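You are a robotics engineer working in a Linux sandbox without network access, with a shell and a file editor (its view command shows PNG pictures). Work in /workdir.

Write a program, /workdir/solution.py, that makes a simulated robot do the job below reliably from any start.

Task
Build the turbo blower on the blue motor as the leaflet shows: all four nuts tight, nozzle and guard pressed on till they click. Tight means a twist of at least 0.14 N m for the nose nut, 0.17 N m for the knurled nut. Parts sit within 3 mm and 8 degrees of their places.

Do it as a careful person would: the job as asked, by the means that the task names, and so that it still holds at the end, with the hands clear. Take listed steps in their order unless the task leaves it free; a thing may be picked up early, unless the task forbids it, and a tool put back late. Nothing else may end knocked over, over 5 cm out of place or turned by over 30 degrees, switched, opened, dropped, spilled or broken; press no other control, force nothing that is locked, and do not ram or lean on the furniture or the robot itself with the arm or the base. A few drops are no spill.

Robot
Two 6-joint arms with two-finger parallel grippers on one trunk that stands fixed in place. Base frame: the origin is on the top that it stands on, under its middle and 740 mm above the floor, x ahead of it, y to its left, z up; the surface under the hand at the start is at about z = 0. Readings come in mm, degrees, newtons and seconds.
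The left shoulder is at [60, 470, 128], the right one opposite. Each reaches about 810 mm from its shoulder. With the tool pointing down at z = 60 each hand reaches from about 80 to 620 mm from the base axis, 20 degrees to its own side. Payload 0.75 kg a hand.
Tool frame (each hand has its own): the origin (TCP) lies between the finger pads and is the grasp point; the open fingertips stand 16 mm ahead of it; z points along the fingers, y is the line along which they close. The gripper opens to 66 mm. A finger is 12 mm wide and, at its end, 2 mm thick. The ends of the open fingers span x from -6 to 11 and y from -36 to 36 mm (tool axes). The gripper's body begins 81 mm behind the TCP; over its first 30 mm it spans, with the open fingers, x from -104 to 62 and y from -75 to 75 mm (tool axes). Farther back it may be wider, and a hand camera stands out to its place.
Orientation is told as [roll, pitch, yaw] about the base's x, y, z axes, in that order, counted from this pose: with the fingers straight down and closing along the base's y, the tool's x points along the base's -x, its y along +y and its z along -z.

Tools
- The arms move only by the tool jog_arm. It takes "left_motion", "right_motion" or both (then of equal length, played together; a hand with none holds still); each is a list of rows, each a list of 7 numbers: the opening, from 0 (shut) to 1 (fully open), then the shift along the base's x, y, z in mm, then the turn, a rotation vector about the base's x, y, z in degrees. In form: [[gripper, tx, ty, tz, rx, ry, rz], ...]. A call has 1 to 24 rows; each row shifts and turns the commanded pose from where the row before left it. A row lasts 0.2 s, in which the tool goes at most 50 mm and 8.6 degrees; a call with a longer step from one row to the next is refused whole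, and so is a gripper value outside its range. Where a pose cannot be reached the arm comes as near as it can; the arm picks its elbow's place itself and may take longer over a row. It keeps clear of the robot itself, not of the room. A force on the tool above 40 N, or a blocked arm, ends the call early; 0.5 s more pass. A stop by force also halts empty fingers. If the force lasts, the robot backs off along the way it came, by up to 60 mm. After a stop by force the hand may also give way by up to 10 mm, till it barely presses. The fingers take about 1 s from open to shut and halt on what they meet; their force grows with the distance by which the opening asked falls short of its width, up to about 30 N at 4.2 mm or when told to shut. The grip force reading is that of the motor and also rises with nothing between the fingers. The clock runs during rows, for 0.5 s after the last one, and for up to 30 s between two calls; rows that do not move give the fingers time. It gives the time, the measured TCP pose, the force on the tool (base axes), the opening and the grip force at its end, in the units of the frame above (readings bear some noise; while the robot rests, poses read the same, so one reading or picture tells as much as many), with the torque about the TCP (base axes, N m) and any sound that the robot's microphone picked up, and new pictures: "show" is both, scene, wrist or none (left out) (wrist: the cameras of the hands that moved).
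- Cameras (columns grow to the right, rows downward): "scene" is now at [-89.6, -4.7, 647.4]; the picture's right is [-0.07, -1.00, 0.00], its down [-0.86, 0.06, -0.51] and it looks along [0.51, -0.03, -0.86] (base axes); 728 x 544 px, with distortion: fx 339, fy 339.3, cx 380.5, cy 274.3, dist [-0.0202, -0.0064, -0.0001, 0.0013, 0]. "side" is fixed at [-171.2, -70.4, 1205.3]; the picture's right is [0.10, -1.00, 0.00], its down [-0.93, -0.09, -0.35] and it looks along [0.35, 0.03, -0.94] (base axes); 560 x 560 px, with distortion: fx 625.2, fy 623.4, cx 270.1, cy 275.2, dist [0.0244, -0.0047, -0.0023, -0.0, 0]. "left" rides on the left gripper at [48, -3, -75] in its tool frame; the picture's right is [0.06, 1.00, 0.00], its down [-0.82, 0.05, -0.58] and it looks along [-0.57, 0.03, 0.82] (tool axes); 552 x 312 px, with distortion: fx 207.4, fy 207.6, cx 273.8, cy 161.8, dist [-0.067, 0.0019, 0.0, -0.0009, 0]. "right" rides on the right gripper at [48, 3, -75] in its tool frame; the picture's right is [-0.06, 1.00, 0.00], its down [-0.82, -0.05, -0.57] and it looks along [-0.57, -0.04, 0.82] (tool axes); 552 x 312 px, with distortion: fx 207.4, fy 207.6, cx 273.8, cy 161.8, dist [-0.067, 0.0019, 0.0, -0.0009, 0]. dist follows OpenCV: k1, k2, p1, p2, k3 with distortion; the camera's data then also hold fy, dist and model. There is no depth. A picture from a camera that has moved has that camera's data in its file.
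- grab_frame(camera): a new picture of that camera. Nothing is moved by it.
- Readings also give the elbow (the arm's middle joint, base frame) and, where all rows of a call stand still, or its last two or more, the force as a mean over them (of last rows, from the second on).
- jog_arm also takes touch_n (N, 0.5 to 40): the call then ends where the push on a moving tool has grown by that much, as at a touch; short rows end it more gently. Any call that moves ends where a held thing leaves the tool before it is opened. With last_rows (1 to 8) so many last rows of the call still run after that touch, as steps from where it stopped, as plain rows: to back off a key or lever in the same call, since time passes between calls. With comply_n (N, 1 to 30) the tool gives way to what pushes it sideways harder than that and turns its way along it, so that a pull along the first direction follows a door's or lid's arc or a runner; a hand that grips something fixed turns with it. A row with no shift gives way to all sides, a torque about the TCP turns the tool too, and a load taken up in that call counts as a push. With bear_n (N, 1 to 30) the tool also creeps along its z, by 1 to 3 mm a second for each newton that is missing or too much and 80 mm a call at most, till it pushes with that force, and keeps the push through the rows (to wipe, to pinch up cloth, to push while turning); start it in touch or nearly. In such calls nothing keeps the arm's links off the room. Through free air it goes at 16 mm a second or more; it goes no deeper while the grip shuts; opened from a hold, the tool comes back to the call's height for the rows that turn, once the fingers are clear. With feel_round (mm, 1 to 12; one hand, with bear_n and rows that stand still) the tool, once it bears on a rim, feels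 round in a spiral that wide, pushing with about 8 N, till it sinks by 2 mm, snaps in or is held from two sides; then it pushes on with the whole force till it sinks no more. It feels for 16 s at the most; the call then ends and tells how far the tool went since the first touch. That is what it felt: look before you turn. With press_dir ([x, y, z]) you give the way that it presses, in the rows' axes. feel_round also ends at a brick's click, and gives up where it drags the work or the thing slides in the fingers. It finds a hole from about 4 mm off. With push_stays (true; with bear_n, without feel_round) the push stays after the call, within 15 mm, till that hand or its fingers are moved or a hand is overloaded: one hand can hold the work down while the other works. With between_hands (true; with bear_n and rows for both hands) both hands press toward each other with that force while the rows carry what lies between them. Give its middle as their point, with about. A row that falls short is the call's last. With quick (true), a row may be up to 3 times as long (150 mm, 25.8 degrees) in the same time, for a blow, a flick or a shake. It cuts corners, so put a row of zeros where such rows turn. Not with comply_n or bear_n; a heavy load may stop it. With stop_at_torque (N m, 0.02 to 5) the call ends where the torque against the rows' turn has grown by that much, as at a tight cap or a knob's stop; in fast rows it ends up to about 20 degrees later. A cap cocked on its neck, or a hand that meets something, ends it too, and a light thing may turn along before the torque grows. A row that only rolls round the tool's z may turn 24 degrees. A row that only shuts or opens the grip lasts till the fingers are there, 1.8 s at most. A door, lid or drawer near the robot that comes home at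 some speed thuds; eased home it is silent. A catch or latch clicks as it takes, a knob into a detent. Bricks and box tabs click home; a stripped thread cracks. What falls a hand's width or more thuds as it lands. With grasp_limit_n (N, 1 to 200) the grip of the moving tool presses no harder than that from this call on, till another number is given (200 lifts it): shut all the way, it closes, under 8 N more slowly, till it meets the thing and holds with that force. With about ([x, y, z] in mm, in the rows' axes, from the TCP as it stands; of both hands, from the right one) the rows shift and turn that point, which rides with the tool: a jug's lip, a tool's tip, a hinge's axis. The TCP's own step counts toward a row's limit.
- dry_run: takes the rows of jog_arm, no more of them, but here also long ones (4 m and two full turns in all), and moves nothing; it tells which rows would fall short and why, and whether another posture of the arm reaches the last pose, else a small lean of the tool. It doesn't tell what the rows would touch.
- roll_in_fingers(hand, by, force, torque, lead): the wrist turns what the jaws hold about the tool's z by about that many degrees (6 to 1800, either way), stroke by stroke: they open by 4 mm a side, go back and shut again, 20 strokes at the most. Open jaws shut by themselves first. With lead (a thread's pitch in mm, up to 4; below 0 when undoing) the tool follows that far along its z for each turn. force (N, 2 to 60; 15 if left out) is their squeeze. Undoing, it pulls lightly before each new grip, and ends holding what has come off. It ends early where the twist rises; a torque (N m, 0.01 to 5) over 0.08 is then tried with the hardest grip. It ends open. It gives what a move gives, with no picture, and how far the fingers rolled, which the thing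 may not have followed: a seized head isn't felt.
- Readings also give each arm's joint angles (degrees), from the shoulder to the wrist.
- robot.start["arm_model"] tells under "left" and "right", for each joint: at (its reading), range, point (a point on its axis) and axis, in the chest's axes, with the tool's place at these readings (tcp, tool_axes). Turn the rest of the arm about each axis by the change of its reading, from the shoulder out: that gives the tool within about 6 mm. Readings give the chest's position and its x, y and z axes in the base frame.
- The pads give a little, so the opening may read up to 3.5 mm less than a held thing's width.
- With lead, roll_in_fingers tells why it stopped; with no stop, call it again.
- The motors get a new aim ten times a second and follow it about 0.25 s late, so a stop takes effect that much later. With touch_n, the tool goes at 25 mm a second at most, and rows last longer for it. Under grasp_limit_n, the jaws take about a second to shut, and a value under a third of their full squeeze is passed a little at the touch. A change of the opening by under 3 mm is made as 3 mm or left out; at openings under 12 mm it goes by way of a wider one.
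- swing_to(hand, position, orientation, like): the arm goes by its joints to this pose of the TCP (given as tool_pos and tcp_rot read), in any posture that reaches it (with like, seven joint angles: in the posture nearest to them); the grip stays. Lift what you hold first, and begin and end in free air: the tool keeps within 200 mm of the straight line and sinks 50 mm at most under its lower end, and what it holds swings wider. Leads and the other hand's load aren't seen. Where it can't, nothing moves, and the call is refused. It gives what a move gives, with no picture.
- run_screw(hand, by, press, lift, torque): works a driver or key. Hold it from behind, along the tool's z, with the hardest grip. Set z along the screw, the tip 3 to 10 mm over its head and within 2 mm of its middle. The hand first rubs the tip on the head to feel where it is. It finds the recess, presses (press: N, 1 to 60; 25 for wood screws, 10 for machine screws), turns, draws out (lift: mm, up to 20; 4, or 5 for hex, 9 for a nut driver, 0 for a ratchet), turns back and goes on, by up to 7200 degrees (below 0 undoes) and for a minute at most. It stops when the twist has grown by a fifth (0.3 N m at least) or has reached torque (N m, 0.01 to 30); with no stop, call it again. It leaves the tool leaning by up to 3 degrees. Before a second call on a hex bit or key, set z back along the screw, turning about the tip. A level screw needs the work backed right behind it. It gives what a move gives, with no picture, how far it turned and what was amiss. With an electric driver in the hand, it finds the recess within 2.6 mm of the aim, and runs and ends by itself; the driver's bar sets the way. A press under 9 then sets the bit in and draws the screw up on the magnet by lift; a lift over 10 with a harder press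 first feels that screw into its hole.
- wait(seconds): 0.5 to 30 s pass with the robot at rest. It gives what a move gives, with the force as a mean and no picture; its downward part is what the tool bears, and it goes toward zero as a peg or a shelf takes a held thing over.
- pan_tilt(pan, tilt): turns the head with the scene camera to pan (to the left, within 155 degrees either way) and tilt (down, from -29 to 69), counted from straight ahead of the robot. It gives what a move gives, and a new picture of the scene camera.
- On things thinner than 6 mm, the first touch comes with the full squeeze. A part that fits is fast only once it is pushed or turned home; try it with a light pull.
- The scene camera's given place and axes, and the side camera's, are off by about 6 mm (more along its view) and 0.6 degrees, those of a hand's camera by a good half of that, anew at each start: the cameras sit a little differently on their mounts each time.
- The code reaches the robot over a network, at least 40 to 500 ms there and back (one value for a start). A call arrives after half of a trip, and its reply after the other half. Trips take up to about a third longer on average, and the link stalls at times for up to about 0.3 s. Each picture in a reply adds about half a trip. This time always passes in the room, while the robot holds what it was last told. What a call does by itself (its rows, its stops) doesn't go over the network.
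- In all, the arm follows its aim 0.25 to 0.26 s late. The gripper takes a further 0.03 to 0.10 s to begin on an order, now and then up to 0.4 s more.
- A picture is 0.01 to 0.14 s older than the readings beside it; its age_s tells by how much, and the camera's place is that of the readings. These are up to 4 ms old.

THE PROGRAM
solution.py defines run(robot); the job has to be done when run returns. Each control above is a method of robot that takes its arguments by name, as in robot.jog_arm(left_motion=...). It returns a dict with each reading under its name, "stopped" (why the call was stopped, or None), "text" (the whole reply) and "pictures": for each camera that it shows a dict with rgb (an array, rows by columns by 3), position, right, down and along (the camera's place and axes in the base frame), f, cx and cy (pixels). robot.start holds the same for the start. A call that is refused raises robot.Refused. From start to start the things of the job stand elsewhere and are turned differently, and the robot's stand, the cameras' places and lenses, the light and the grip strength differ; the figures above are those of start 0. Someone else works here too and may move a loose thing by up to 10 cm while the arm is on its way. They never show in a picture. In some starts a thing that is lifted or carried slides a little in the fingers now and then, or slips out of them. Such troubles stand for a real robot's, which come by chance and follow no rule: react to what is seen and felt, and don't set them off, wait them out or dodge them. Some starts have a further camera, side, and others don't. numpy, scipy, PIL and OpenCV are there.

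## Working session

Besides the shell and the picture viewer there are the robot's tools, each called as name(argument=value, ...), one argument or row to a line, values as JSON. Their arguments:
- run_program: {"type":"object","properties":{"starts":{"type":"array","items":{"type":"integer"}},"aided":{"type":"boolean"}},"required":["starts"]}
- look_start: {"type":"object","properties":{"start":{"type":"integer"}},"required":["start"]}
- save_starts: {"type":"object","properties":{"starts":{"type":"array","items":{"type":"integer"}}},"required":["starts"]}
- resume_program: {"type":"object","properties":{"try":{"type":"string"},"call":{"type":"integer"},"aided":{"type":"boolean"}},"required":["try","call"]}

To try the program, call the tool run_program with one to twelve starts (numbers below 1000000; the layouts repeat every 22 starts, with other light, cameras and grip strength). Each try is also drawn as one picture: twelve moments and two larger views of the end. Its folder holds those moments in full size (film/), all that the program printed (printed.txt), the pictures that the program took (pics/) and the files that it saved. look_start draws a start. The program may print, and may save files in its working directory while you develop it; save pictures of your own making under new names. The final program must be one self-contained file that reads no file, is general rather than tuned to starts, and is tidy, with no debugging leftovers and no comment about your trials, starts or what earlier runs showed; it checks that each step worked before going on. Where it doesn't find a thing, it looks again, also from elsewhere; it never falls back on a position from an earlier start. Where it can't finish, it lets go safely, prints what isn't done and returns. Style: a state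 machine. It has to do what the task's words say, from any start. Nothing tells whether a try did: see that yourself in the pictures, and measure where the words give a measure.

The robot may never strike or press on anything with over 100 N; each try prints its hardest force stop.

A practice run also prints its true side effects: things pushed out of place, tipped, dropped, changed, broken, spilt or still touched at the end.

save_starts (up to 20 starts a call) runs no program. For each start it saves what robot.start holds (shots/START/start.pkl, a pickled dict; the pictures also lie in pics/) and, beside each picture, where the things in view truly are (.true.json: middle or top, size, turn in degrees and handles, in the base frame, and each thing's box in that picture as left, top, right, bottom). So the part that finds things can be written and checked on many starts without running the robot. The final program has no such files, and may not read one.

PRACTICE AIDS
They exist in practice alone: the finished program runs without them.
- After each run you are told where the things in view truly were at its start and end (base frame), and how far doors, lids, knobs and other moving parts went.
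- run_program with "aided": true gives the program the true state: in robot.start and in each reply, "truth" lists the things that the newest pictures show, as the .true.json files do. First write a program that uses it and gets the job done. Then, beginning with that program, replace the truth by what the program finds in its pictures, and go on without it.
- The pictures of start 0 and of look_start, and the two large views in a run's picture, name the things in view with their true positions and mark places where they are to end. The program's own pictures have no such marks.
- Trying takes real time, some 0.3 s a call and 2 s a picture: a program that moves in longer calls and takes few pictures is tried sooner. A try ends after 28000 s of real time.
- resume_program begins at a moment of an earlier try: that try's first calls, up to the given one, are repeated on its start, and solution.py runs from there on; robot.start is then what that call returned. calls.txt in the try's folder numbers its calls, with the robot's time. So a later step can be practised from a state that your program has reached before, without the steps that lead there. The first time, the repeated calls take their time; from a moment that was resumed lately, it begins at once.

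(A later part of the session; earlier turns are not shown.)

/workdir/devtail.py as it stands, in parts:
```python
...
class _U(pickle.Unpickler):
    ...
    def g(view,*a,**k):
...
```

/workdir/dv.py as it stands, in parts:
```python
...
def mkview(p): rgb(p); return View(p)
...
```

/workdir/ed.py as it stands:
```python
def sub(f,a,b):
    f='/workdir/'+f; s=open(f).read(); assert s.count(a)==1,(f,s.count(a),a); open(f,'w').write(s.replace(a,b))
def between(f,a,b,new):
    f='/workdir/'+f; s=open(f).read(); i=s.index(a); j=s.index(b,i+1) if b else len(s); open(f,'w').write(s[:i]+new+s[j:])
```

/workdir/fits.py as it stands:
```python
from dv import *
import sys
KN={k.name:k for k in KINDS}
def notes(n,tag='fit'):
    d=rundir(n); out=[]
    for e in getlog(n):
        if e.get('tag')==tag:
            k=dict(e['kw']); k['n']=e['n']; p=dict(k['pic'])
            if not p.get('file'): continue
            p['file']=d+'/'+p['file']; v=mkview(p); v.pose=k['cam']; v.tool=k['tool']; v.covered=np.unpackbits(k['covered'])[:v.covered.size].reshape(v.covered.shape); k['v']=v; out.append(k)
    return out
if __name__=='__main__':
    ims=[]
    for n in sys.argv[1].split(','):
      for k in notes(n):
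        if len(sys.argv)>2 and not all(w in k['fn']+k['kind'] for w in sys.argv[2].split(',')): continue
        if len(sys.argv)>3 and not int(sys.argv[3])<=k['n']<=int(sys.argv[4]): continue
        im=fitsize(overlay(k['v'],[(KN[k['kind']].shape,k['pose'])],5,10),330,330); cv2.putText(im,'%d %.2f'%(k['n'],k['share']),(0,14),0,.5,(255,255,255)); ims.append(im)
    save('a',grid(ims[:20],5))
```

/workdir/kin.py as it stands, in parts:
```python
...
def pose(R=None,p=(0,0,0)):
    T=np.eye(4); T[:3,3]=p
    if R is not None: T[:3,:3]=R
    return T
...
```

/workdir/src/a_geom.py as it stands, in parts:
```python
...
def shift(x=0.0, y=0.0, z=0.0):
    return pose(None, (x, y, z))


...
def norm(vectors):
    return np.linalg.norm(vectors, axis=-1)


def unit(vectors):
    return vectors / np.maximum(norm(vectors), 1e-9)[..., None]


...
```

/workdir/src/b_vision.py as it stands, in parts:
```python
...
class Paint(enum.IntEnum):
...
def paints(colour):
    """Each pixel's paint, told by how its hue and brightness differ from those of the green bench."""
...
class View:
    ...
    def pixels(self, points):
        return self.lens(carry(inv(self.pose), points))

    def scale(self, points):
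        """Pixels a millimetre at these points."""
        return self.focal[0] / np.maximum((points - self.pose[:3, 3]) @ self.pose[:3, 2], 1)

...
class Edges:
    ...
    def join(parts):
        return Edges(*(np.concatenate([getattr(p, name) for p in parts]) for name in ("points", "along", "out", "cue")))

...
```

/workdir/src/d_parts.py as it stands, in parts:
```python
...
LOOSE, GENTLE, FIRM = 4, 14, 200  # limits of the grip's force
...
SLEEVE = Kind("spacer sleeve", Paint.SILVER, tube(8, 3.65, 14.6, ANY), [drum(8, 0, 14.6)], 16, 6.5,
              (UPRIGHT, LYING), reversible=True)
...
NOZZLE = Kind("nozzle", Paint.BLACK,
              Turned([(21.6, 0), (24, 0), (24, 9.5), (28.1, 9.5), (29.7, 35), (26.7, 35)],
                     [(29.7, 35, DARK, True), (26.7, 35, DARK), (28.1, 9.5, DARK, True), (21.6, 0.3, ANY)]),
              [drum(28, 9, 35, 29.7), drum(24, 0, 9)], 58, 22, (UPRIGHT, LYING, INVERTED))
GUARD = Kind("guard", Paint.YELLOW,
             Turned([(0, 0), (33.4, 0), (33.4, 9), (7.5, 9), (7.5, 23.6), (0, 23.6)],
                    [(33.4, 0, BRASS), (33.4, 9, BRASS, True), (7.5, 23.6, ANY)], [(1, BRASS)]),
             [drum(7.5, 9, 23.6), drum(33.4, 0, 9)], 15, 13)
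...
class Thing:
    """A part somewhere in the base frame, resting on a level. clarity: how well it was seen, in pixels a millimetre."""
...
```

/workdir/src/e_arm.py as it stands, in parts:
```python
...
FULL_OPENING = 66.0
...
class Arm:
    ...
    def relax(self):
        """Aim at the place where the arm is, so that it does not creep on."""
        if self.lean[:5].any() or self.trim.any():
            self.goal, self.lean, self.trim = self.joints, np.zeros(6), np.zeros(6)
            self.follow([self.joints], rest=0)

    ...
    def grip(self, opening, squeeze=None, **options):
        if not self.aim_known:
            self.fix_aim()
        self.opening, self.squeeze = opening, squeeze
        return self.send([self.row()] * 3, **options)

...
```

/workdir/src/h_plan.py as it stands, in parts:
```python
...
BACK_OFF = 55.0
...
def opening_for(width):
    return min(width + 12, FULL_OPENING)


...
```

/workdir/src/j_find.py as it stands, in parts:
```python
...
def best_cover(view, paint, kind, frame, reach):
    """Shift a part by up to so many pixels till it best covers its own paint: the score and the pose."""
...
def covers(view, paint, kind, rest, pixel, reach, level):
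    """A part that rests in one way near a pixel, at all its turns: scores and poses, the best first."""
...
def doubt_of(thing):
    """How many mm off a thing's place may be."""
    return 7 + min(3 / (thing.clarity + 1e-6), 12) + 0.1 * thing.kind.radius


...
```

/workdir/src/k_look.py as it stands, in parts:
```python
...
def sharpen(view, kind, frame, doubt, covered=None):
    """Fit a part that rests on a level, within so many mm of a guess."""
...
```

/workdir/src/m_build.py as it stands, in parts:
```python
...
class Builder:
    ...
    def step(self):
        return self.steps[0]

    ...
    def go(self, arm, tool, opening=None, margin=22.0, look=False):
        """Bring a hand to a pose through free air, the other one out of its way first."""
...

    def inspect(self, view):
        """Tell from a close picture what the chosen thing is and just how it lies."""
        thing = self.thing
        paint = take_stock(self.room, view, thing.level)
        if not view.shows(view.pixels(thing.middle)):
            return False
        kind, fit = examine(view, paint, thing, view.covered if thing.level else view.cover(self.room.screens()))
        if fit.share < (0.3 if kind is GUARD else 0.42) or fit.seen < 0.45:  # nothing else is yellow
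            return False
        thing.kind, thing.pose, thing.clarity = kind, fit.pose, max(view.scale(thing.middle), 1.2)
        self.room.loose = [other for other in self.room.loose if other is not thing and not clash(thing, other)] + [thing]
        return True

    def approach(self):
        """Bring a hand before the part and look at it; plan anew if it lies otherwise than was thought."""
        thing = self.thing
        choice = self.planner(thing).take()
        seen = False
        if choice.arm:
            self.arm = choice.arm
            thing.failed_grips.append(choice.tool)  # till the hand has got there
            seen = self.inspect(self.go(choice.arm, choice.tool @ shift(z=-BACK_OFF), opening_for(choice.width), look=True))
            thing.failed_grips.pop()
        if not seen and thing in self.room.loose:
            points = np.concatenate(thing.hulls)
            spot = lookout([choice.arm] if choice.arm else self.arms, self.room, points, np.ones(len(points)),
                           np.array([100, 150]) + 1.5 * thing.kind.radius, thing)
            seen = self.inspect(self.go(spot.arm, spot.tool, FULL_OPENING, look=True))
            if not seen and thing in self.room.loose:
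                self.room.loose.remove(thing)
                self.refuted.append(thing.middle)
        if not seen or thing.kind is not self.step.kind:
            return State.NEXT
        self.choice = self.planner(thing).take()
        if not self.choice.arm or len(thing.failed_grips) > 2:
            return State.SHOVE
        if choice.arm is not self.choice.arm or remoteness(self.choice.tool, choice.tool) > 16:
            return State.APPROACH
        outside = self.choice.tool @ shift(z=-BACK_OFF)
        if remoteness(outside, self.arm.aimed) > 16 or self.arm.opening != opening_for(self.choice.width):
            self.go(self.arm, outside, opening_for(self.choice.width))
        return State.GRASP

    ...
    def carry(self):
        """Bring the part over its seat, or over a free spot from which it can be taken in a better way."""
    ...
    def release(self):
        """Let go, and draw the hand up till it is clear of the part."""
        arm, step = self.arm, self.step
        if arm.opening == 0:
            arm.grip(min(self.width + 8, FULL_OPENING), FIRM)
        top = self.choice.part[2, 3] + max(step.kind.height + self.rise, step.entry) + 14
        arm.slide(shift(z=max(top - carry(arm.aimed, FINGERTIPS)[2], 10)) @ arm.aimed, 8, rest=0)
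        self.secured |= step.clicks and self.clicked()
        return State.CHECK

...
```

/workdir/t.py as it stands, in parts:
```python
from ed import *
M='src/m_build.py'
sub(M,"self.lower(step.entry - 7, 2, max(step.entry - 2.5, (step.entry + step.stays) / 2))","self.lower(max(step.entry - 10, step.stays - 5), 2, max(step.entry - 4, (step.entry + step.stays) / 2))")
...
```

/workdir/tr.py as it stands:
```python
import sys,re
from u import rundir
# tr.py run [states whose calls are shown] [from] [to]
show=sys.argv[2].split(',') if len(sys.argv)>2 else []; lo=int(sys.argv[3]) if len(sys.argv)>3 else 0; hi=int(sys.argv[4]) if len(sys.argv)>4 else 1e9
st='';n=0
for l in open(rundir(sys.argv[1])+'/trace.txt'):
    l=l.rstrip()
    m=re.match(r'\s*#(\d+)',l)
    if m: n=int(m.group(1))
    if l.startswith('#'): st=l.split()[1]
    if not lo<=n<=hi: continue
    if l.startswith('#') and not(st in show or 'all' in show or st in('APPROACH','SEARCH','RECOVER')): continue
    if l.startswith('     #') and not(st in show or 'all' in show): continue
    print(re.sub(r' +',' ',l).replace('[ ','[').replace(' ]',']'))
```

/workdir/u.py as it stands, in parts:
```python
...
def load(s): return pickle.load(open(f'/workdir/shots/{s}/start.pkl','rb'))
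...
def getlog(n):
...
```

```bash
cd /workdir && python tr.py 48_44 all 182 200 | cut -c1-200 | head -30; python tr.py 47_43 all 300 312 | cut -c1-220; 
```

```text
#182 CHECK diffuser vane left 13 cpu 1
 #183 r rows 11 w 66.0 gf 0 F [7. 12. 1.] at [260. -164. 155.]
 on_motor diffuser vane share 0.23 n 10 seen 0.79 [-0.9 0.6 6.7 -0.7 5.2 -0.1] at [319.5 -99.9 94.5] TRUE c[311. -95. 96.] z[84. 108.] yaw 152 tilt 180
 #184 r rows 23 w 66.0 gf 0 F [3. 1. -7.] at [291. -471. 290.]
 #185 l rows 21 w 65.7 gf 0 F [-15. 19. -4.] at [402. -61. 143.]
 on_motor diffuser vane share 0.25 n 14 seen 1.00 [2.5 -0.2 3.5 0.2 -7.1 -0.3] at [319.8 -101.2 91.2] TRUE c[311. -95. 96.] z[84. 108.] yaw 152 tilt 180
 stock pics/223_left.png +vane[309 -95]
!! the diffuser vane is not in its seat
#185 RECOVER diffuser vane left 13 cpu 3
#185 NEXT diffuser vane left 13 cpu 3
#186 APPROACH diffuser vane left 13 cpu 4
 #187 l rows 21 w 65.7 gf 0 F [11. -3. 6.] at [290. 470. 290.]
 #189 r rows 28 w 20.1 gf 0 F [-9. -13. -4.] at [309. -96. 166.]
 examine diffuser vane share 0.88 n 59 seen 1.00 [1.1 -1.4 -0.6 -0. 0. 3.3] at [309. -93.2 93.7] TRUE c[311. -95. 96.] z[84. 108.] yaw 152 tilt 180
#189 GRASP diffuser vane left 13 cpu 4
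 #190 r rows 6 w 20.1 gf 0 F [1. 0. 6.] rel [2.4 0.5 -17.2 0.1 0.4 0.3]
 sharpen diffuser vane share 0.75 n 50 seen 1.00 [-0. 0.2 -0. -0. -0.1 -0.6] at [309. -93.4 93.6] TRUE c[311. -95. 96.] z[84. 108.] yaw 152 tilt 180
 #191 r rows 2 w 20.1 gf 0 F [0. -1. 6.] rel [0. 0.4 -16.5 0.1 0.4 -0.]
 #192 r rows 4 w 20.1 gf 0 F [2. 1. 5.] rel [0.1 -0.1 -0.3 0.2 0.4 -0.]
 #193 r rows 3 w 7.8 gf 32 F [-4. -6. 3.] rel [-0.8 -0.1 1.1 0. 0.4 0.2]
 #194 r rows 2 w 7.8 gf 33 F [1. -0. -8.] rel [-1.1 0.7 -2.3 -0.5 0.4 0.2]
 #195 r rows 8 w 7.8 gf 33 F [1. 1. -8.] rel [-1.7 0.1 -51.8 -0.6 0.3 -0.]
 in_hand diffuser vane share 0.78 n 52 seen 1.00 [0.3 -1.2 -0.4 -0.3 -0.8 4.5] near 0.78 far 0.79 [-0.1 -1.1 3.4 -0.8 -11.3 3.4] at [311.9 -95.4 146.4] TRUE c[314. -97. 149.] z[137. 161.] yaw 157 tilt
#195 CARRY diffuser vane left 13 cpu 4
 #197 r rows 26 w 7.8 gf 33 F [0. 2. 5.] rel [9.5 -1.7 20.1 -0.2 -7.5 -0.]
 in_hand diffuser vane share 0.76 n 51 seen 1.00 [-0.1 0.1 0.3 -0. 0.1 -0.6] near 0.76 far 0.76 [-0.2 0.1 0.5 -0.1 0.1 -0.6] at [371.8 -29.3 108.1] TRUE c[373. -32. 111.] z[97. 124.] yaw 72 tilt 173
#197 SLOT diffuser vane left 13 cpu 5
 #198 r rows 3 w 7.8 gf 33 F [2. 4. 6.] rel [9.2 -0.8 12.2 -0.1 -7.5 0.3]
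 #199 r rows 2 w 7.8 gf 34 F [-2. -4. 3.] rel [10.2 -0.6 10.7 -0. -7.6 0.2]
 #200 r rows 2 w 7.8 gf 33 F [-4. -6. 2.] rel [12. -0.1 16. -0.1 -7.7 0.2]
 #300 l rows 2 w 12.9 gf 33 F [-5. 3. 24.] rel [0.1 -2.1 6.1 -1. -0.2 -0.3]
 #301 l rows 2 w 13.1 gf 33 F [-5. -4. 25.] rel [0.2 -2.5 5.9 -1.4 -0.3 -0.8]
 #302 l rows 2 w 13.3 gf 33 F [-2. 5. 23.] rel [-0.1 -3. 5.7 -0.6 -0. -0.9]
 #303 l rows 2 w 13.3 gf 33 F [4. -8. 27.] rel [-0.1 -3. 5.7 -0.9 0.3 -0.4]
 #304 l rows 2 w 13.1 gf 33 F [2. -11. 29.] rel [-0.1 -2.2 5.7 -1.4 0.1 -0.5]
 #305 l rows 2 w 13.1 gf 32 F [2. -2. 25.] rel [-0.2 -1.9 5.6 -0.1 0.3 -1.4]
 #306 l rows 4 w 13.8 gf 33 F [1. 1. 0.] rel [-0.6 -2.1 4.8 -1.1 1. -0.2] stopped in row 4 (left hand): the force on the tool passed its limit at 40 N (the readings are from after the stop)
!! stopped in row 4 (left hand): the force on the tool passed its limit at 40 N (the readings are from after the stop); the commanded pose is now the measured one
#306 RECOVER spacer sleeve left 8 cpu 73
 #308 l rows 3 w 13.8 gf 34 F [1. -1. 0.] rel [-0.6 -2.2 5. -1.2 1.1 -0.1]
 #309 l rows 8 w 13.6 gf 33 F [2. -1. -11.] rel [-26. 11.4 32.9 -1.1 1.4 -0.3]
#309 CARRY spacer sleeve left 8 cpu 73
 #311 l rows 38 w 0.0 gf 25 F [-2. 2. -3.] rel [-0.5 0.2 77.7 0.1 0.3 -0.5] stopped in row 10 (left hand): the held thing left the tool thud
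!! stopped in row 10 (left hand): the held thing left the tool; the commanded pose is now the measured one
#311 RECOVER spacer sleeve left 8 cpu 74
```

```bash
cd /workdir && python tr.py 47_43 all 284 299 | cut -c1-220; python tr.py 47_43 all 311 330 | cut -c1-200 | grep -v "rows"; python fits.py 47_43 sleeve 280 320
```

```text
 #284 l rows 3 w 22.5 gf 0 F [-1. 1. 4.] at [321. 50. 132.]
 #285 l rows 7 w 22.5 gf 0 F [-11. 18. -8.] at [322. 50. 185.]
#285 CHECK impeller left 9 cpu 70
 #286 l rows 1 w 22.5 gf 0 F [-6. 8. -3.] at [322. 50. 186.]
 on_motor impeller share 0.90 n 113 seen 0.92 [0.2 -0. -1.2 0.3 -0.7 -0.] near 0.90 far 0.90 [0.3 0. -1.8 0.3 -0.7 0.] at [318.5 47.7 106.8] TRUE c[320. 50. 108.] z[86. 131.] yaw -138 tilt 0
#286 NEXT spacer sleeve left 8 cpu 70
#287 APPROACH spacer sleeve left 8 cpu 71
 #288 l rows 16 w 28.5 gf 0 F [3. -5. 4.] at [460. 180. 49.]
 examine spacer sleeve share 0.57 n 44 seen 1.00 [0.2 4.6 2. 14.5 -0. -0.] at [471.7 229.7 7.8] TRUE c[476. 237. 8.] z[0. 15.] yaw 124 tilt 0
#288 GRASP spacer sleeve left 8 cpu 72
 #289 l rows 6 w 28.5 gf 0 F [15. -20. -6.] rel [6.4 1.7 -14.3 -0. 0.1 0.2]
 sharpen spacer sleeve share 0.60 n 46 seen 1.00 [0.6 1.5 -0.8 9.4 -0. 0.] at [472.4 230.3 7.2] TRUE c[476. 237. 8.] z[0. 15.] yaw 124 tilt 0
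 #290 l rows 2 w 28.5 gf 0 F [-1. 2. -6.] rel [-1.3 -1.1 -13.6 -0.4 -0.1 0.3]
 #291 l rows 4 w 28.5 gf 0 F [12. -13. -4.] rel [-1.1 -0.5 3.2 -0.6 -0.1 0.]
 #292 l rows 2 w 28.5 gf 0 F [9. -10. -5.] rel [-1.2 -1.2 0.4 -0.3 0. -0.1]
 #293 l rows 2 w 28.5 gf 0 F [10. -9. -5.] rel [-0.3 -0.3 -0.1 -0.3 0.1 -0.1]
 #294 l rows 3 w 13.8 gf 33 F [5. -4. -0.] rel [-0.3 0.6 -0.4 -0.5 0.1 -0.1]
 #295 l rows 2 w 13.8 gf 33 F [-1. 3. -6.] rel [-1.8 1.5 -1.4 -0.9 -0.1 0.4]
 #296 l rows 8 w 13.8 gf 33 F [-15. 20. 1.] rel [-2.9 1.2 -52.8 -0.7 -0.1 -0.]
 in_hand spacer sleeve share 0.41 n 31 seen 1.00 [-0.2 0.3 -0.2 -1.5 0.7 1.3] near 0.41 far 0.44 [0.5 -0.4 -1.3 -3.3 -0.4 2.9] at [462.8 191.7 42.8] TRUE c[465. 200. 44.] z[35. 53.] yaw 116 tilt 8
 in_hand spacer sleeve share 0.39 n 29 seen 1.00 [-0.3 -0.5 -0.5 -0.2 -0. 0.1] near 0.39 far 0.54 [2.6 -0.7 -7.7 0.9 -0.4 -0.8] at [461.6 192.7 43.] TRUE c[465. 200. 44.] z[35. 53.] yaw 116 tilt 8
 in_hand spacer sleeve share 0.41 n 31 seen 1.00 [-0.2 0.3 -0.2 -1.5 0.7 1.3] near 0.41 far 0.44 [0.5 -0.4 -1.3 -3.3 -0.4 2.9] at [462.8 191.7 42.8] TRUE c[465. 200. 44.] z[35. 53.] yaw 116 tilt 8
#296 CARRY spacer sleeve left 8 cpu 72
 #298 l rows 40 w 13.1 gf 33 F [-1. -1. 7.] rel [-0.9 0.6 21.9 -0. 0.4 -0.2]
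 in_hand spacer sleeve share 0.42 n 32 seen 1.00 [-0. 0.2 -0.3 1.2 -0.6 -1.] near 0.42 far 0.43 [2.8 -2.6 -8.3 -0.4 -2.2 0.7] at [164.6 195. 29.3] TRUE c[168. 194. 24.] z[12. 35.] yaw -81 tilt 95
#298 SET_DOWN spacer sleeve left 8 cpu 73
 #299 l rows 4 w 13.1 gf 34 F [-3. 3. 20.] rel [-0.5 -1.5 5.9 -0.6 -0. 0.]
!! stopped in row 10 (left hand): the held thing left the tool; the commanded pose is now the measured one
#311 RECOVER spacer sleeve left 8 cpu 74
#314 NEXT spacer sleeve left 8 cpu 74
#315 SEARCH spacer sleeve left 8 cpu 75
 stock pics/357_scene.png +sleeve[137 206]
#317 NEXT spacer sleeve left 8 cpu 76
#318 APPROACH spacer sleeve left 8 cpu 77
 examine spacer sleeve share 0.72 n 56 seen 1.00 [0.5 0.4 -0.5 3. -0. -0.] at [139.6 211.8 7.5] TRUE c[141. 213. 8.] z[-1. 17.] yaw -76 tilt 90
#319 APPROACH spacer sleeve left 8 cpu 78
 examine spacer sleeve share 0.44 n 34 seen 1.00 [1.3 0.8 -0.7 15.2 -0. -0.] at [134.8 209.7 6.7] TRUE c[141. 213. 8.] z[-1. 17.] yaw -76 tilt 90
#321 APPROACH spacer sleeve left 8 cpu 79
 examine spacer sleeve share 0.81 n 62 seen 1.00 [0.6 0.1 1.3 0.5 0.1 -0.] at [140.5 211.5 7.4] TRUE c[141. 213. 8.] z[-1. 17.] yaw -76 tilt 90
#323 APPROACH spacer sleeve left 8 cpu 80
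 examine spacer sleeve share 0.78 n 60 seen 1.00 [0.3 0. 0.8 1.5 0. 0.] at [141.1 212.2 7.2] TRUE c[141. 213. 8.] z[-1. 17.] yaw -76 tilt 90
#324 GRASP spacer sleeve left 8 cpu 81
 sharpen spacer sleeve share 0.71 n 54 seen 1.00 [0.3 0.6 -1. 3.4 -0. -0.] at [142.1 212.2 6.8] TRUE c[141. 213. 8.] z[-1. 17.] yaw -76 tilt 90
 in_hand spacer sleeve share 0.60 n 45 seen 1.00 [-0. 0.1 0.2 -1.5 0.4 1.3] near 0.60 far 0.66 [4.8 -2.2 -14.5 1.1 -8.2 -0.1] at [105.6 202.3 43.8] TRUE c[104. 203. 44.] z[36. 53.] yaw -77 tilt 90
#330 CARRY spacer sleeve left 8 cpu 82
```

View /workdir/v/a.png

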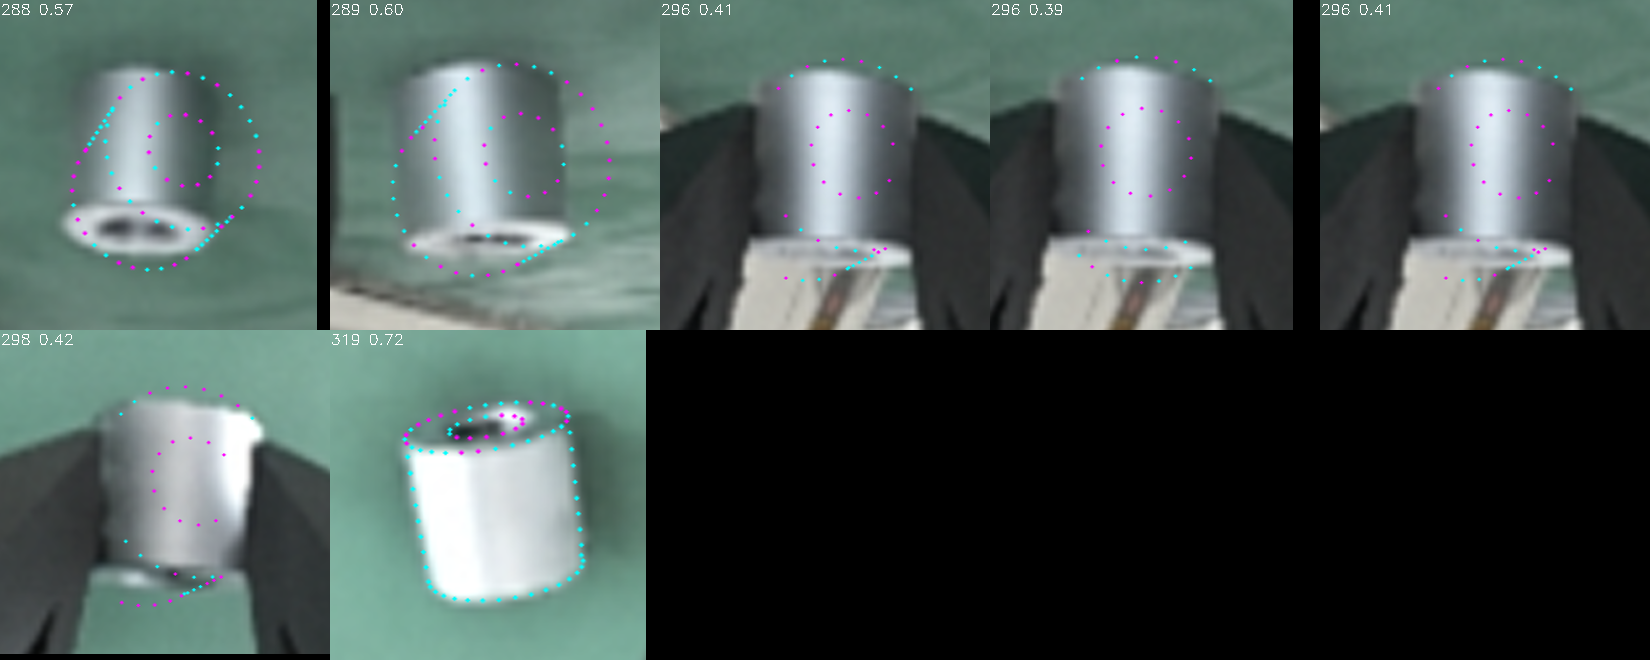

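```bash
cd /workdir && cat ck.py; cat > slv.py <<'EOF'
from fits import *
import glob,pickle
np.set_printoptions(precision=2,suppress=True,linewidth=200)
S=[]
for d in sorted(glob.glob('runs/0[34]*_start*')):
    n=d[6:8]+'_'+d.split('start')[1]
    if int(d[5:8])<33: continue
    try: L=[e for e in getlog(n) if e.get('tag')=='fit' and e['kw']['fn']=='examine' and 'sleeve' in e['kw']['kind']]
    except Exception as e: continue
    for e in L:
        k=dict(e['kw']); p=dict(k['pic'])
        if not p.get('file'): continue
        p['file']=d+'/'+p['file']; v=mkview(p); v.pose=k['cam']; v.tool=k['tool']; v.covered=np.unpackbits(k['covered'])[:v.covered.size].reshape(v.covered.shape)
        T=[x for x in k['truth'] if 'sleeve' in x['name']]
        if T: S.append((n,e['n'],v,k['ref'],k['pose'],k['share'],T[0]))
pickle.dump(S,open('sleeves.pkl','wb')); print(len(S))
EOF
time python slv.py; grep -n "SLEEVE" src/d_parts.py src/c_shapes.py; sed -n '/^class Kind/,/^KINDS/p' src/d_parts.py
```

```text
from dv import *
import dv,pickle,gzip,glob,os
np.set_printoptions(precision=1,suppress=True,linewidth=200)
class _U(pickle.Unpickler):
    def persistent_load(s,p):
        G=vars(dv); return {'g':lambda:G[p[1]],'s':lambda:STEPS[p[1]],'seat':lambda:STEPS[p[1][0]].seats[p[1][1]],'e':lambda:State[p[1]],'r':lambda:None,'none':lambda:None}[p[0]]()
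def load(run,call,state='*'):
    f=sorted(glob.glob(rundir(run)+'/ck_%04d_%s.pkl'%(call,state)),key=os.path.getmtime)[0]
    b=Builder.__new__(Builder); b.__dict__.update(_U(gzip.open(f,'rb')).load()); return b
53
src/d_parts.py:76:SLEEVE = Kind("spacer sleeve", Paint.SILVER, tube(8, 3.65, 14.6, ANY), [drum(8, 0, 14.6)], 16, 6.5,
src/d_parts.py:95:KINDS = [BEARING, COLLAR, VANE, IMPELLER, SLEEVE, NOSE_NUT, CASING, KNURLED_NUT, NOZZLE, GUARD]
class Kind:
    """A sort of part, with its origin in the middle of its underside.
    hulls: convex pieces of it; the fingers close on the first, where it is `width` wide, at the height `tips`.
    rests: the ways it can lie on the bench. Either end of a reversible part may be its top."""

    def __init__(self, name, paint, shape, hulls, width, tips, rests=(UPRIGHT,), reversible=False, round_=True, squeeze=FIRM):
        self.name, self.paint, self.shape, self.hulls = name, paint, shape, hulls
        self.width, self.tips, self.rests, self.reversible, self.round = width, tips, rests, reversible, round_
        self.squeeze = squeeze
        self.points = np.concatenate(hulls)
        self.height, self.radius = self.points[:, 2].max(), norm(self.points[:, :2]).max()
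        self.middle, self.flip = 0.5 * self.height * UP, pose(INVERTED, self.height * UP)

    def resting(self, rotation, x=0.0, y=0.0):
        """The pose in which it lies on the bench, so turned, with its middle over x, y."""
        middle = rotation @ self.middle
        return pose(rotation, (x - middle[0], y - middle[1], -(self.points @ rotation[2]).min()))


def tube(radius, bore, height, cue):
    return Turned([(bore, 0), (radius, 0), (radius, height), (bore, height)],
                  [(radius, height, ANY), (radius, 0, cue), (bore, height, DARK), (bore, 0, DARK)], [(1, cue)])


def casing_shape():
    body = Turned([(24.6, 21), (69.9, 0), (69.9, 20.6), (58, 42), (28, 42), (28, INLET_TOP), (24.6, INLET_TOP)],
                  [(28, INLET_TOP, ANY), (24.6, INLET_TOP, DARK), (69.9, 20.6, GREY, True)], step=2.5)
    lug = Turned([(4.5, 0), (10, 0), (10, LUG_TOP), (4.5, LUG_TOP)], [(10, LUG_TOP, ANY), (4.5, LUG_TOP, DARK)])
    return Group([(body, np.eye(4))] + [(lug, stud) for stud in STUDS])


def nose_shape():
    dome = [(9.7 * np.cos(a), 11.5 + 14.9 * np.sin(a)) for a in np.radians([25, 50, 70, 90])]
    return Turned([(3.5, 0), (9.95, 0), (9.95, 12.5)] + dome + [(0, 12), (3.5, 12)], [(9.95, 0, ORANGE, True), (3.5, 0, DARK)],
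                  [(i, ORANGE) for i in range(1, 6)], 1.2)


VANE_SHAPE, SEATED_VANE_SHAPE = (Prism(wedge(15, 1.55, 4.3, 3, 12.2), bottom, 23.6, ORANGE) for bottom in (0, SLOT_DEPTH + 2))

BEARING = Kind("foil bearing", Paint.BRASS, tube(12.7, 6.3, 22, BRASS), [drum(13, 0, 22)], 26, 14,
               (UPRIGHT, LYING), reversible=True, squeeze=GENTLE)
COLLAR = Kind("thrust collar", Paint.BLACK,
              Turned([(6.4, 0), (18, 0), (18, 5.2), (10.9, 5.2), (10.9, 15.6), (6.4, 15.6)],
                     [(18, 0, DARK), (18, 5.2, ANY), (10.9, 15.6, ANY), (10.9, 5.2, ANY), (6.4, 15.6, DARK)], [(1, DARK)]),
              [drum(11, 5, 15.6), drum(18, 0, 5.2)], 22, 8.5)
VANE = Kind("diffuser vane", Paint.ORANGE, VANE_SHAPE, [np.concatenate([VANE_SHAPE.low, VANE_SHAPE.high])], 8, 12,
            (UPRIGHT, ry(-6) @ rx(90)), reversible=True, round_=False)
IMPELLER = Kind("impeller", Paint.SILVER,
                Turned([(3.7, 0), (36.2, 0), (36.2, 4.4), (7, 20), (7, 44.6), (3.7, 44.6)],
                       [(36.2, 4.4, GREY), (3.7, 44.6, DARK), (7, 44.6, ANY)]),
                [drum(7, 30, 44.6), drum(36.2, 0, 5), drum(36, 5, 32, 22)], 14, 36.5)
SLEEVE = Kind("spacer sleeve", Paint.SILVER, tube(8, 3.65, 14.6, ANY), [drum(8, 0, 14.6)], 16, 6.5,
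              (UPRIGHT, LYING), reversible=True)
NOSE_NUT = Kind("nose nut", Paint.RED, nose_shape(), [np.concatenate([drum(10, 0, 15), drum(7.5, 21, 26.3, 2)])], 20, 6.5,
                (UPRIGHT, LYING))
CASING = Kind("scroll casing", Paint.SILVER, casing_shape(),
              [drum(28, 42, INLET_TOP), drum(70, 0, 21), drum(66, 21, 44, 54), block((-88, 5), (-66, -41), (22, 48))]
              + [carry(stud, drum(10, 0, LUG_TOP)) for stud in STUDS], 56, 49, round_=False)
KNURLED_NUT = Kind("knurled nut", Paint.BRASS,
                   Turned([(4.05, 0), (8, 0), (8, 4.8), (11.75, 4.8), (11.75, 17.7), (4.05, 17.7)],
                          [(11.75, 17.7, ANY), (11.75, 4.8, ANY), (8, 0, ANY), (4.05, 17.7, DARK), (4.05, 0, DARK)], [(3, BRASS)]),
                   [drum(11.8, 4.8, 17.7), drum(8, 0, 4.8)], 23.5, 9.5, (UPRIGHT, LYING, INVERTED))
NOZZLE = Kind("nozzle", Paint.BLACK,
              Turned([(21.6, 0), (24, 0), (24, 9.5), (28.1, 9.5), (29.7, 35), (26.7, 35)],
                     [(29.7, 35, DARK, True), (26.7, 35, DARK), (28.1, 9.5, DARK, True), (21.6, 0.3, ANY)]),
              [drum(28, 9, 35, 29.7), drum(24, 0, 9)], 58, 22, (UPRIGHT, LYING, INVERTED))
GUARD = Kind("guard", Paint.YELLOW,
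             Turned([(0, 0), (33.4, 0), (33.4, 9), (7.5, 9), (7.5, 23.6), (0, 23.6)],
                    [(33.4, 0, BRASS), (33.4, 9, BRASS, True), (7.5, 23.6, ANY)], [(1, BRASS)]),
             [drum(7.5, 9, 23.6), drum(33.4, 0, 9)], 15, 13)
KINDS = [BEARING, COLLAR, VANE, IMPELLER, SLEEVE, NOSE_NUT, CASING, KNURLED_NUT, NOZZLE, GUARD]
real	0m6.430s
user	0m6.025s
sys	0m0.452s
```

```bash
cd /workdir && cat > slv2.py <<'EOF'
from fits import *
import pickle
S=pickle.load(open('sleeves.pkl','rb'))
ims=[]
for n,c,v,ref,P,sh,T in S:
    th=Thing(SLEEVE,ref); th.clarity=0.5
    paint=paints(v.colour); paint[v.covered>0]=Paint.HIDDEN
    pixel,reach=v.pixels(th.middle),int(doubt_of(th)*v.scale(th.middle))
    G=[best_cover(v,paint,SLEEVE,ref,reach)]+[covers(v,paint,SLEEVE,r,pixel,reach,0)[0] for r in SLEEVE.rests]
    most=max(g[0] for g in G); F=[sharpen(v,SLEEVE,g[1],3,v.covered) for g in G]
    lying=abs(T['tilt']-90)<20; el=np.degrees(np.arcsin(unit(v.pose[:3,3]-th.middle)[2]))
    wrong=(abs(P[2,2])<0.5)!=lying
    up=G[1][0]/most+F[1].share; ly=G[2][0]/most+F[2].share
    if wrong or abs(up-ly)<0.5 or (up<ly)!=lying: print(n,c,'lying' if lying else 'up','WRONG' if wrong else '','el %.0f sc %.1f'%(el,v.scale(th.middle)),' '.join('%.2f/%.2f'%(g[0]/most,f.share) for g,f in zip(G,F)),int(most))
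EOF
python slv2.py
```

```text
35_2 267 up  el 74 sc 1.5 1.00/0.89 1.00/0.89 0.94/0.53 372
36_11 301 up  el 75 sc 1.6 1.00/0.91 1.00/0.91 0.97/0.58 448
36_4 283 up WRONG el 23 sc 1.4 1.00/0.00 0.19/0.08 0.69/0.00 578
36_4 285 up  el 68 sc 1.5 0.99/0.83 0.99/0.83 1.00/0.45 361
36_5 488 up  el 78 sc 1.5 1.00/0.93 1.00/0.93 0.97/0.56 370
40_15 371 up  el 74 sc 1.5 1.00/0.82 1.00/0.82 0.98/0.44 382
40_17 349 up  el 86 sc 1.5 1.00/0.50 0.94/0.92 0.95/0.50 419
40_17 355 up  el 43 sc 1.5 0.57/0.29 0.42/0.27 1.00/0.28 305
40_17 356 up  el 46 sc 1.6 7.94/0.00 1.00/0.19 7.57/0.12 -4
40_19 287 up  el 71 sc 1.4 1.00/0.82 1.00/0.82 0.94/0.51 308
40_8 326 up  el 74 sc 1.5 1.00/0.82 1.00/0.82 0.89/0.45 365
44_21 286 up  el 74 sc 1.5 1.00/0.83 1.00/0.83 0.95/0.47 400
44_27 327 up  el 78 sc 1.4 1.00/0.88 1.00/0.88 0.95/0.47 316
44_29 322 up  el 77 sc 1.4 1.00/0.56 0.94/0.96 0.95/0.56 361
44_34 349 up  el 78 sc 1.4 1.00/0.37 0.88/0.83 0.95/0.37 387
44_40 309 up  el 72 sc 1.5 1.00/0.84 1.00/0.84 0.96/0.46 351
47_41 333 up  el 73 sc 1.4 1.00/0.76 1.00/0.76 0.97/0.33 342
47_42 292 up  el 72 sc 1.5 1.00/0.54 0.91/0.84 0.95/0.54 419
47_43 288 up WRONG el 21 sc 1.5 1.00/0.57 0.41/0.69 0.95/0.57 385
47_43 319 lying  el 72 sc 1.5 1.00/0.72 0.77/0.51 0.95/0.72 528
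47_43 321 lying  el 22 sc 1.4 1.00/0.44 0.42/0.56 0.95/0.44 380
47_45 341 up  el 87 sc 1.4 1.00/0.51 0.92/1.00 0.95/0.51 392
47_46 264 up  el 66 sc 1.4 1.00/0.36 0.82/0.78 0.95/0.36 414
47_46 265 up  el 70 sc 1.4 1.00/0.37 0.94/0.83 0.95/0.37 368
47_48 289 up  el 78 sc 1.6 0.99/0.87 1.00/0.86 0.99/0.40 437
47_50 417 up  el 61 sc 1.4 1.00/0.38 0.87/0.95 0.95/0.38 342
47_51 291 up  el 76 sc 1.4 1.00/0.47 0.93/0.96 0.95/0.47 358
```

```bash
cd /workdir && cat > exs.py <<'EOF'
from fits import *
import glob,collections
R=collections.defaultdict(list)
for d in sorted(glob.glob('runs/04[047]_start*')):
    n=d[6:8]+'_'+d.split('start')[1]
    for e in getlog(n):
        if e.get('tag')=='fit' and e['kw']['fn']=='examine':
            k=e['kw']; kind=KN[k['kind']]; mid=carry(k['pose'],kind.middle)
            T=[x for x in k['truth'] if norm(np.array(x['centre'])-mid)<25]
            if not T: ok=None
            else:
                x=min(T,key=lambda x:norm(np.array(x['centre'])-mid)); t=np.degrees(np.arccos(np.clip(k['pose'][2,2],-1,1))); tt=x['tilt']
                if kind.reversible: t,tt=min(t,180-t),min(tt,180-tt)
                ok=abs(t-tt)<25 and kind.name.split()[-1] in x['name']
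            el=np.degrees(np.arcsin(unit(k['cam'][:3,3]-mid)[2]))
            R[kind.name].append((k['share'],ok,el,n,e['n']))
for name,L in R.items():
    g=[l[0] for l in L if l[1]]
    print(name,len(L),np.percentile(g,[0,5,15,50]).round(2) if g else '','low-el',sum(l[2]<35 for l in L),[(round(l[0],2),round(l[2]),l[3],l[4]) for l in L if l[1] is not None and not l[1] and l[0]>0.42])
EOF
python exs.py
```

```text
foil bearing 41 [0.47 0.57 0.64 0.74] low-el 0 []
thrust collar 43 [0.64 0.66 0.72 0.8 ] low-el 1 []
diffuser vane 339 [0.52 0.61 0.69 0.78] low-el 5 []
impeller 38 [0.68 0.74 0.8  0.87] low-el 0 []
spacer sleeve 42 [0.44 0.76 0.8  0.86] low-el 5 [(np.float64(0.57), 21, '47_43', 288)]
nose nut 73 [0.53 0.77 0.88 0.94] low-el 17 []
scroll casing 41 [0.86 0.87 0.87 0.9 ] low-el 0 []
knurled nut 145 [0.73 0.78 0.83 0.9 ] low-el 1 [(np.float64(0.64), 80, '44_34', 576)]
nozzle 52 [0.48 0.78 0.79 0.85] low-el 2 []
guard 49 [0.77 0.79 0.82 0.89] low-el 0 []
```

```bash
cd /workdir && python - <<'EOF'
from ed import *
f='src/m_build.py'
sub(f,"    def inspect(self, view):\n","    def inspect(self, view, least=0.42):\n")
sub(f,"(0.3 if kind is GUARD else 0.42)","(0.3 if kind is GUARD else least)")
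sub(f,"            seen = self.inspect(self.go(choice.arm, choice.tool @ shift(z=-BACK_OFF), opening_for(choice.width), look=True))\n","            seen = self.inspect(self.go(choice.arm, choice.tool @ shift(z=-BACK_OFF), opening_for(choice.width), look=True), 0.6)\n")
EOF
python tr.py 47_49 all 712 735 | cut -c1-200 | sed 's/(the readings are from after the stop)//'; python tr.py 47_48 all 696 706 | cut -c1-200
```

```text
 #712 r rows 4 w 66.0 gf 0 F [-10. -21. -11.] at [321. -2. 206.]
#712 CHECK nozzle left 2 cpu 111
 #713 r rows 1 w 66.0 gf 0 F [-10. -20. -9.] at [321. -2. 206.]
 on_motor nozzle share 0.90 n 247 seen 1.00 [-1.2 -0. -0.3 0.4 -0.3 0.] near 0.90 far 0.89 [-1.2 -0. -0.3 0.4 -0.3 0.] at [325.6 1.4 162.]
#713 PRESS nozzle left 2 cpu 111
 #714 r rows 8 w 40.0 gf 0 F [-14. -24. -11.] tips [-1.6 3.1 43.4] tilt 6
 #715 r rows 3 w 40.0 gf 0 F [14. 28. 9.] tips [-0.7 2.7 33.8] tilt 6
 #716 r rows 2 w 40.0 gf 0 F [-1. -1. -7.] tips [-0.3 4.3 43.2] tilt 6
 #717 r rows 2 w 40.0 gf 0 F [13. 24. 8.] tips [-0.5 4.6 35.4] tilt 6
 #718 r rows 2 w 40.0 gf 0 F [12. 20. 8.] tips [-0.9 3.9 35.5] tilt 6
 #719 r rows 6 w 39.6 gf 0 F [13. 23. 11.] tips [-2.4 3.4 28.8] tilt 7
 #720 r rows 6 w 38.9 gf 0 F [-11. -18. -0.] tips [-1.8 3.2 27.2] tilt 6
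 #721 r rows 6 w 37.5 gf 0 F [4. 8. 22.] tips [-2.4 3.3 23.7] tilt 6 snap
#721 RELEASE nozzle left 2 cpu 112
 #722 r rows 5 w 38.2 gf 0 F [-4. -7. -4.] at [325. 1. 185.] stopped in row 5 (right hand): the force on the tool passed its limit at 40 N 
!! stopped in row 5 (right hand): the force on the tool passed its limit at 40 N ; the commanded pose is now the measured one
#722 RECOVER nozzle left 2 cpu 112
#723 RELEASE nozzle left 2 cpu 112
 #724 r rows 3 w 39.8 gf 0 F [6. 12. 9.] at [325. 1. 189.] stopped in row 3 (right hand): the force on the tool passed its limit at 40 N 
!! stopped in row 3 (right hand): the force on the tool passed its limit at 40 N ; the commanded pose is now the measured one
#724 RECOVER nozzle left 2 cpu 112
#725 RELEASE nozzle left 2 cpu 112
 #726 r rows 3 w 39.8 gf 0 F [5. 11. -1.] at [324. -1. 204.]
#726 CHECK nozzle left 2 cpu 112
 #727 r rows 1 w 39.8 gf 0 F [7. 11. -1.] at [323. -1. 204.]
 on_motor nozzle share 0.90 n 193 seen 0.79 [-0.7 -0.7 -0.8 0.4 -0.3 -0.] near 0.90 far 0.90 [-0.6 -0.7 -0.9 0.4 -0.3 -0.] at [325.1 0.7 160.4]
#727 NEXT guard left 1 cpu 112
#728 APPROACH guard left 1 cpu 113
 #729 r rows 20 w 26.9 gf 0 F [1. 0. 6.] at [544. -155. 83.]
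 examine guard share 0.90 n 109 seen 0.87 [-0.5 0.1 1. 0. -0. -0.] at [557.4 -157.5 12.8]
#729 GRASP guard left 1 cpu 113
 #730 r rows 6 w 26.9 gf 0 F [3. 4. 5.] rel [-0.3 -0.2 -17. -0.2 -0.1 0.1]
 sharpen guard share 0.82 n 87 seen 0.76 [0.1 0. 0.1 0.1 -0. -0.] at [557.5 -157.5 12.9]
 #731 r rows 4 w 26.9 gf 0 F [2. 4. 5.] rel [-0.5 -0.1 -1.5 -0.2 -0.1 0.1]
 #732 r rows 3 w 14.3 gf 33 F [5. 4. 8.] rel [0.1 0.3 -0.9 -0.2 -0.1 0.]
 #733 r rows 2 w 14.3 gf 33 F [9. 5. -6.] rel [0.7 0.2 -3.1 0. 0. 0.]
 #734 r rows 8 w 14.3 gf 34 F [1. -0. -8.] rel [0. 0.1 -52.6 -0.2 0. 0.2]
 in_hand guard share 0.94 n 102 seen 0.71 [-0.6 -0.3 0.2 0.1 -0.8 -0.3] near 0.94 far 0.94 [-0.6 -0.3 0.3 0.1 -1.1 -0.3] at [548.9 -155.6 64.1]
#734 CARRY guard left 1 cpu 113
 #696 r rows 9 w 40.0 gf 0 F [-14. -26. -12.] tips [3.8 1.7 45.5] tilt 6
 #697 r rows 3 w 40.0 gf 0 F [15. 31. 10.] tips [4.1 1.4 35.4] tilt 6
 #698 r rows 6 w 39.6 gf 0 F [13. 26. 13.] tips [3.1 1.7 29.7] tilt 6
 #699 r rows 6 w 39.2 gf 0 F [-7. -10. 3.] tips [1.3 1.9 27.5] tilt 6
 #700 r rows 6 w 38.5 gf 0 F [-6. -9. 11.] tips [1.4 2.5 26.2] tilt 5
 #701 r rows 6 w 38.9 gf 0 F [-7. -7. 18.] tips [1.2 2.6 25.1] tilt 5 snap
#701 RELEASE nozzle left 2 cpu 100
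 #702 r rows 6 w 38.9 gf 0 F [11. 22. 14.] at [320. 3. 186.] stopped in row 6 (right hand): the force on the tool passed its limit at 40 N (the readings are from after the stop)
!! stopped in row 6 (right hand): the force on the tool passed its limit at 40 N (the readings are from after the stop); the commanded pose is now the measured one
#702 RECOVER nozzle left 2 cpu 100
#703 RELEASE nozzle left 2 cpu 100
 #704 r rows 3 w 40.0 gf 0 F [-7. -14. -4.] at [320. 2. 206.]
#704 CHECK nozzle left 2 cpu 100
 #705 r rows 1 w 40.0 gf 0 F [-8. -13. -3.] at [320. 2. 206.]
 on_motor nozzle share 0.76 n 166 seen 0.80 [-0.2 -0.1 -0.8 -0.4 0.1 -0.] near 0.76 far 0.76 [-0.3 -0.1 -1. -0.5 0.1 -0.] at [322. 1.9 160.4] TRUE c[320. 1. 163.] z[145. 180.] yaw 16 tilt 0
#705 NEXT guard left 1 cpu 101
#706 APPROACH guard left 1 cpu 101
```

```bash
cd /workdir && python - <<'EOF'
from ed import *
f='src/m_build.py'
sub(f,"            arm.grip(min(self.width + 8, FULL_OPENING), FIRM)\n","""            arm.grip(min(self.width + 8, FULL_OPENING), FIRM)
        elif step.kind is NOZZLE:  # the fingers that pressed it are wedged in its mouth
            arm.relax()
            arm.grip(step.pressing[0] - 8)
""")
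EOF
grep -H '!!' runs/047_start{45,50,52}/trace.txt | cut -c1-170; python tr.py 47_45 all 676 692 | cut -c1-220
```

```text
runs/047_start45/trace.txt:!! stopped in row 6 (left hand): the held thing left the tool; the commanded pose is now the measured one
runs/047_start45/trace.txt:!! the nozzle does not go in
runs/047_start50/trace.txt:!! the vane does not go into its slot
 #676 r rows 6 w 66.1 gf 0 F [2. 1. 6.] rel [1. 0.5 -18.8 -0.1 -0. -0.]
 sharpen nozzle share 0.92 n 252 seen 1.00 [0.4 0.2 0.2 -0. 0.1 -0.] at [300.1 -578.3 16.1]
 #677 r rows 5 w 66.1 gf 0 F [1. -1. 7.] rel [0.6 -0.6 0.5 -0.1 -0.1 -0.1]
 #678 r rows 3 w 58.5 gf 33 F [1. -3. 6.] rel [0.7 -0.5 0.7 -0. -0. -0.1]
 #679 r rows 2 w 58.5 gf 33 F [-0. -2. -10.] rel [0.1 -0.6 -5. 0. 0.3 0.]
 #680 r rows 8 w 58.5 gf 33 F [0. -1. -9.] rel [0.3 -0.4 -55.1 0.1 0.2 -0.1]
 in_hand nozzle share 0.80 n 217 seen 1.00 [0.1 0.1 0.1 0. -0.6 0.] near 0.80 far 0.80 [0.1 0.1 0.1 0. -0.6 0.] at [300.4 -578.4 71.7]
#680 CARRY nozzle left 2 cpu 112
 #682 r rows 25 w 58.5 gf 33 F [14. 21. 7.] rel [-0.7 -0.2 19.1 -0.1 0.2 0.1]
 in_hand nozzle share 0.78 n 213 seen 1.00 [0.2 -0. -0.2 0. -0. -0.] near 0.78 far 0.78 [0.2 -0. -0.2 0. -0. -0.] at [321.3 -49.5 180.2]
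#682 INSERT nozzle left 2 cpu 112
 #683 r rows 3 w 58.5 gf 33 F [14. 22. 8.] rel [-0.4 0.2 12.2 -0.1 0.2 0.]
 #684 r rows 9 w 58.5 gf 33 F [12. 17. 11.] rel [-0.5 0.1 8.8 0.9 -0.4 -0.]
 in_hand nozzle share 0.79 n 215 seen 1.00 [-0.4 0. 0.1 -0. 0.7 0.] near 0.79 far 0.79 [-0.4 0. 0.2 -0. 0.7 0.] at [321.1 -49. 170.2]
 #685 r rows 3 w 58.5 gf 33 F [8. 14. 12.] rel [6.5 0.7 5. 1.7 -2.5 -0.6] {'bear_n': 4, 'feel_round': 3, 'press_dir': [0, 0, -1]} stopped in row 3 (right hand): it sank and bears again, or is held from two sides [5.6, 0.
 in_hand nozzle share 0.78 n 197 seen 1.00 [-7.7 0.6 1.8 1.4 16.5 -1.1] near 0.16 far 0.78 [-7.7 0.6 1.8 1.4 16.5 -1.1] at [324.9 -48.8 167.3]
!! the nozzle does not go in
#685 RECOVER nozzle left 2 cpu 112
 #687 r rows 3 w 58.5 gf 33 F [3. 3. 1.] rel [-1.1 1.4 6.5 3.3 13.9 -1.4]
 #688 r rows 7 w 58.5 gf 33 F [-11. -19. -10.] rel [-1.3 0.9 33.7 3. 14. -1.7]
#688 CARRY nozzle left 2 cpu 112
 #689 r rows 16 w 58.5 gf 33 F [1. 2. 6.] rel [-0.4 -0.4 24.9 -0.1 -0.1 -0.]
 in_hand nozzle share 0.76 n 196 seen 1.00 [0.3 0. -0.2 0.1 -0.9 -0.2] near 0.76 far 0.75 [0.3 0. -0.2 0. -1.1 -0.] at [329.1 -255.2 42.5]
#689 SET_DOWN nozzle left 2 cpu 113
 #690 r rows 4 w 58.5 gf 33 F [-1. 2. 6.] rel [-0.5 -0.3 3.9 0.1 0.2 -0.2]
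 #691 r rows 4 w 58.5 gf 33 F [-0. 1. 10.] rel [0.7 -0.4 -1.3 0.1 -0.1 -0.3]
 #692 r rows 3 w 66.1 gf 0 F [1. 1. 5.] rel [0.3 -1.1 -3. -0. 0.1 -0.3]
```

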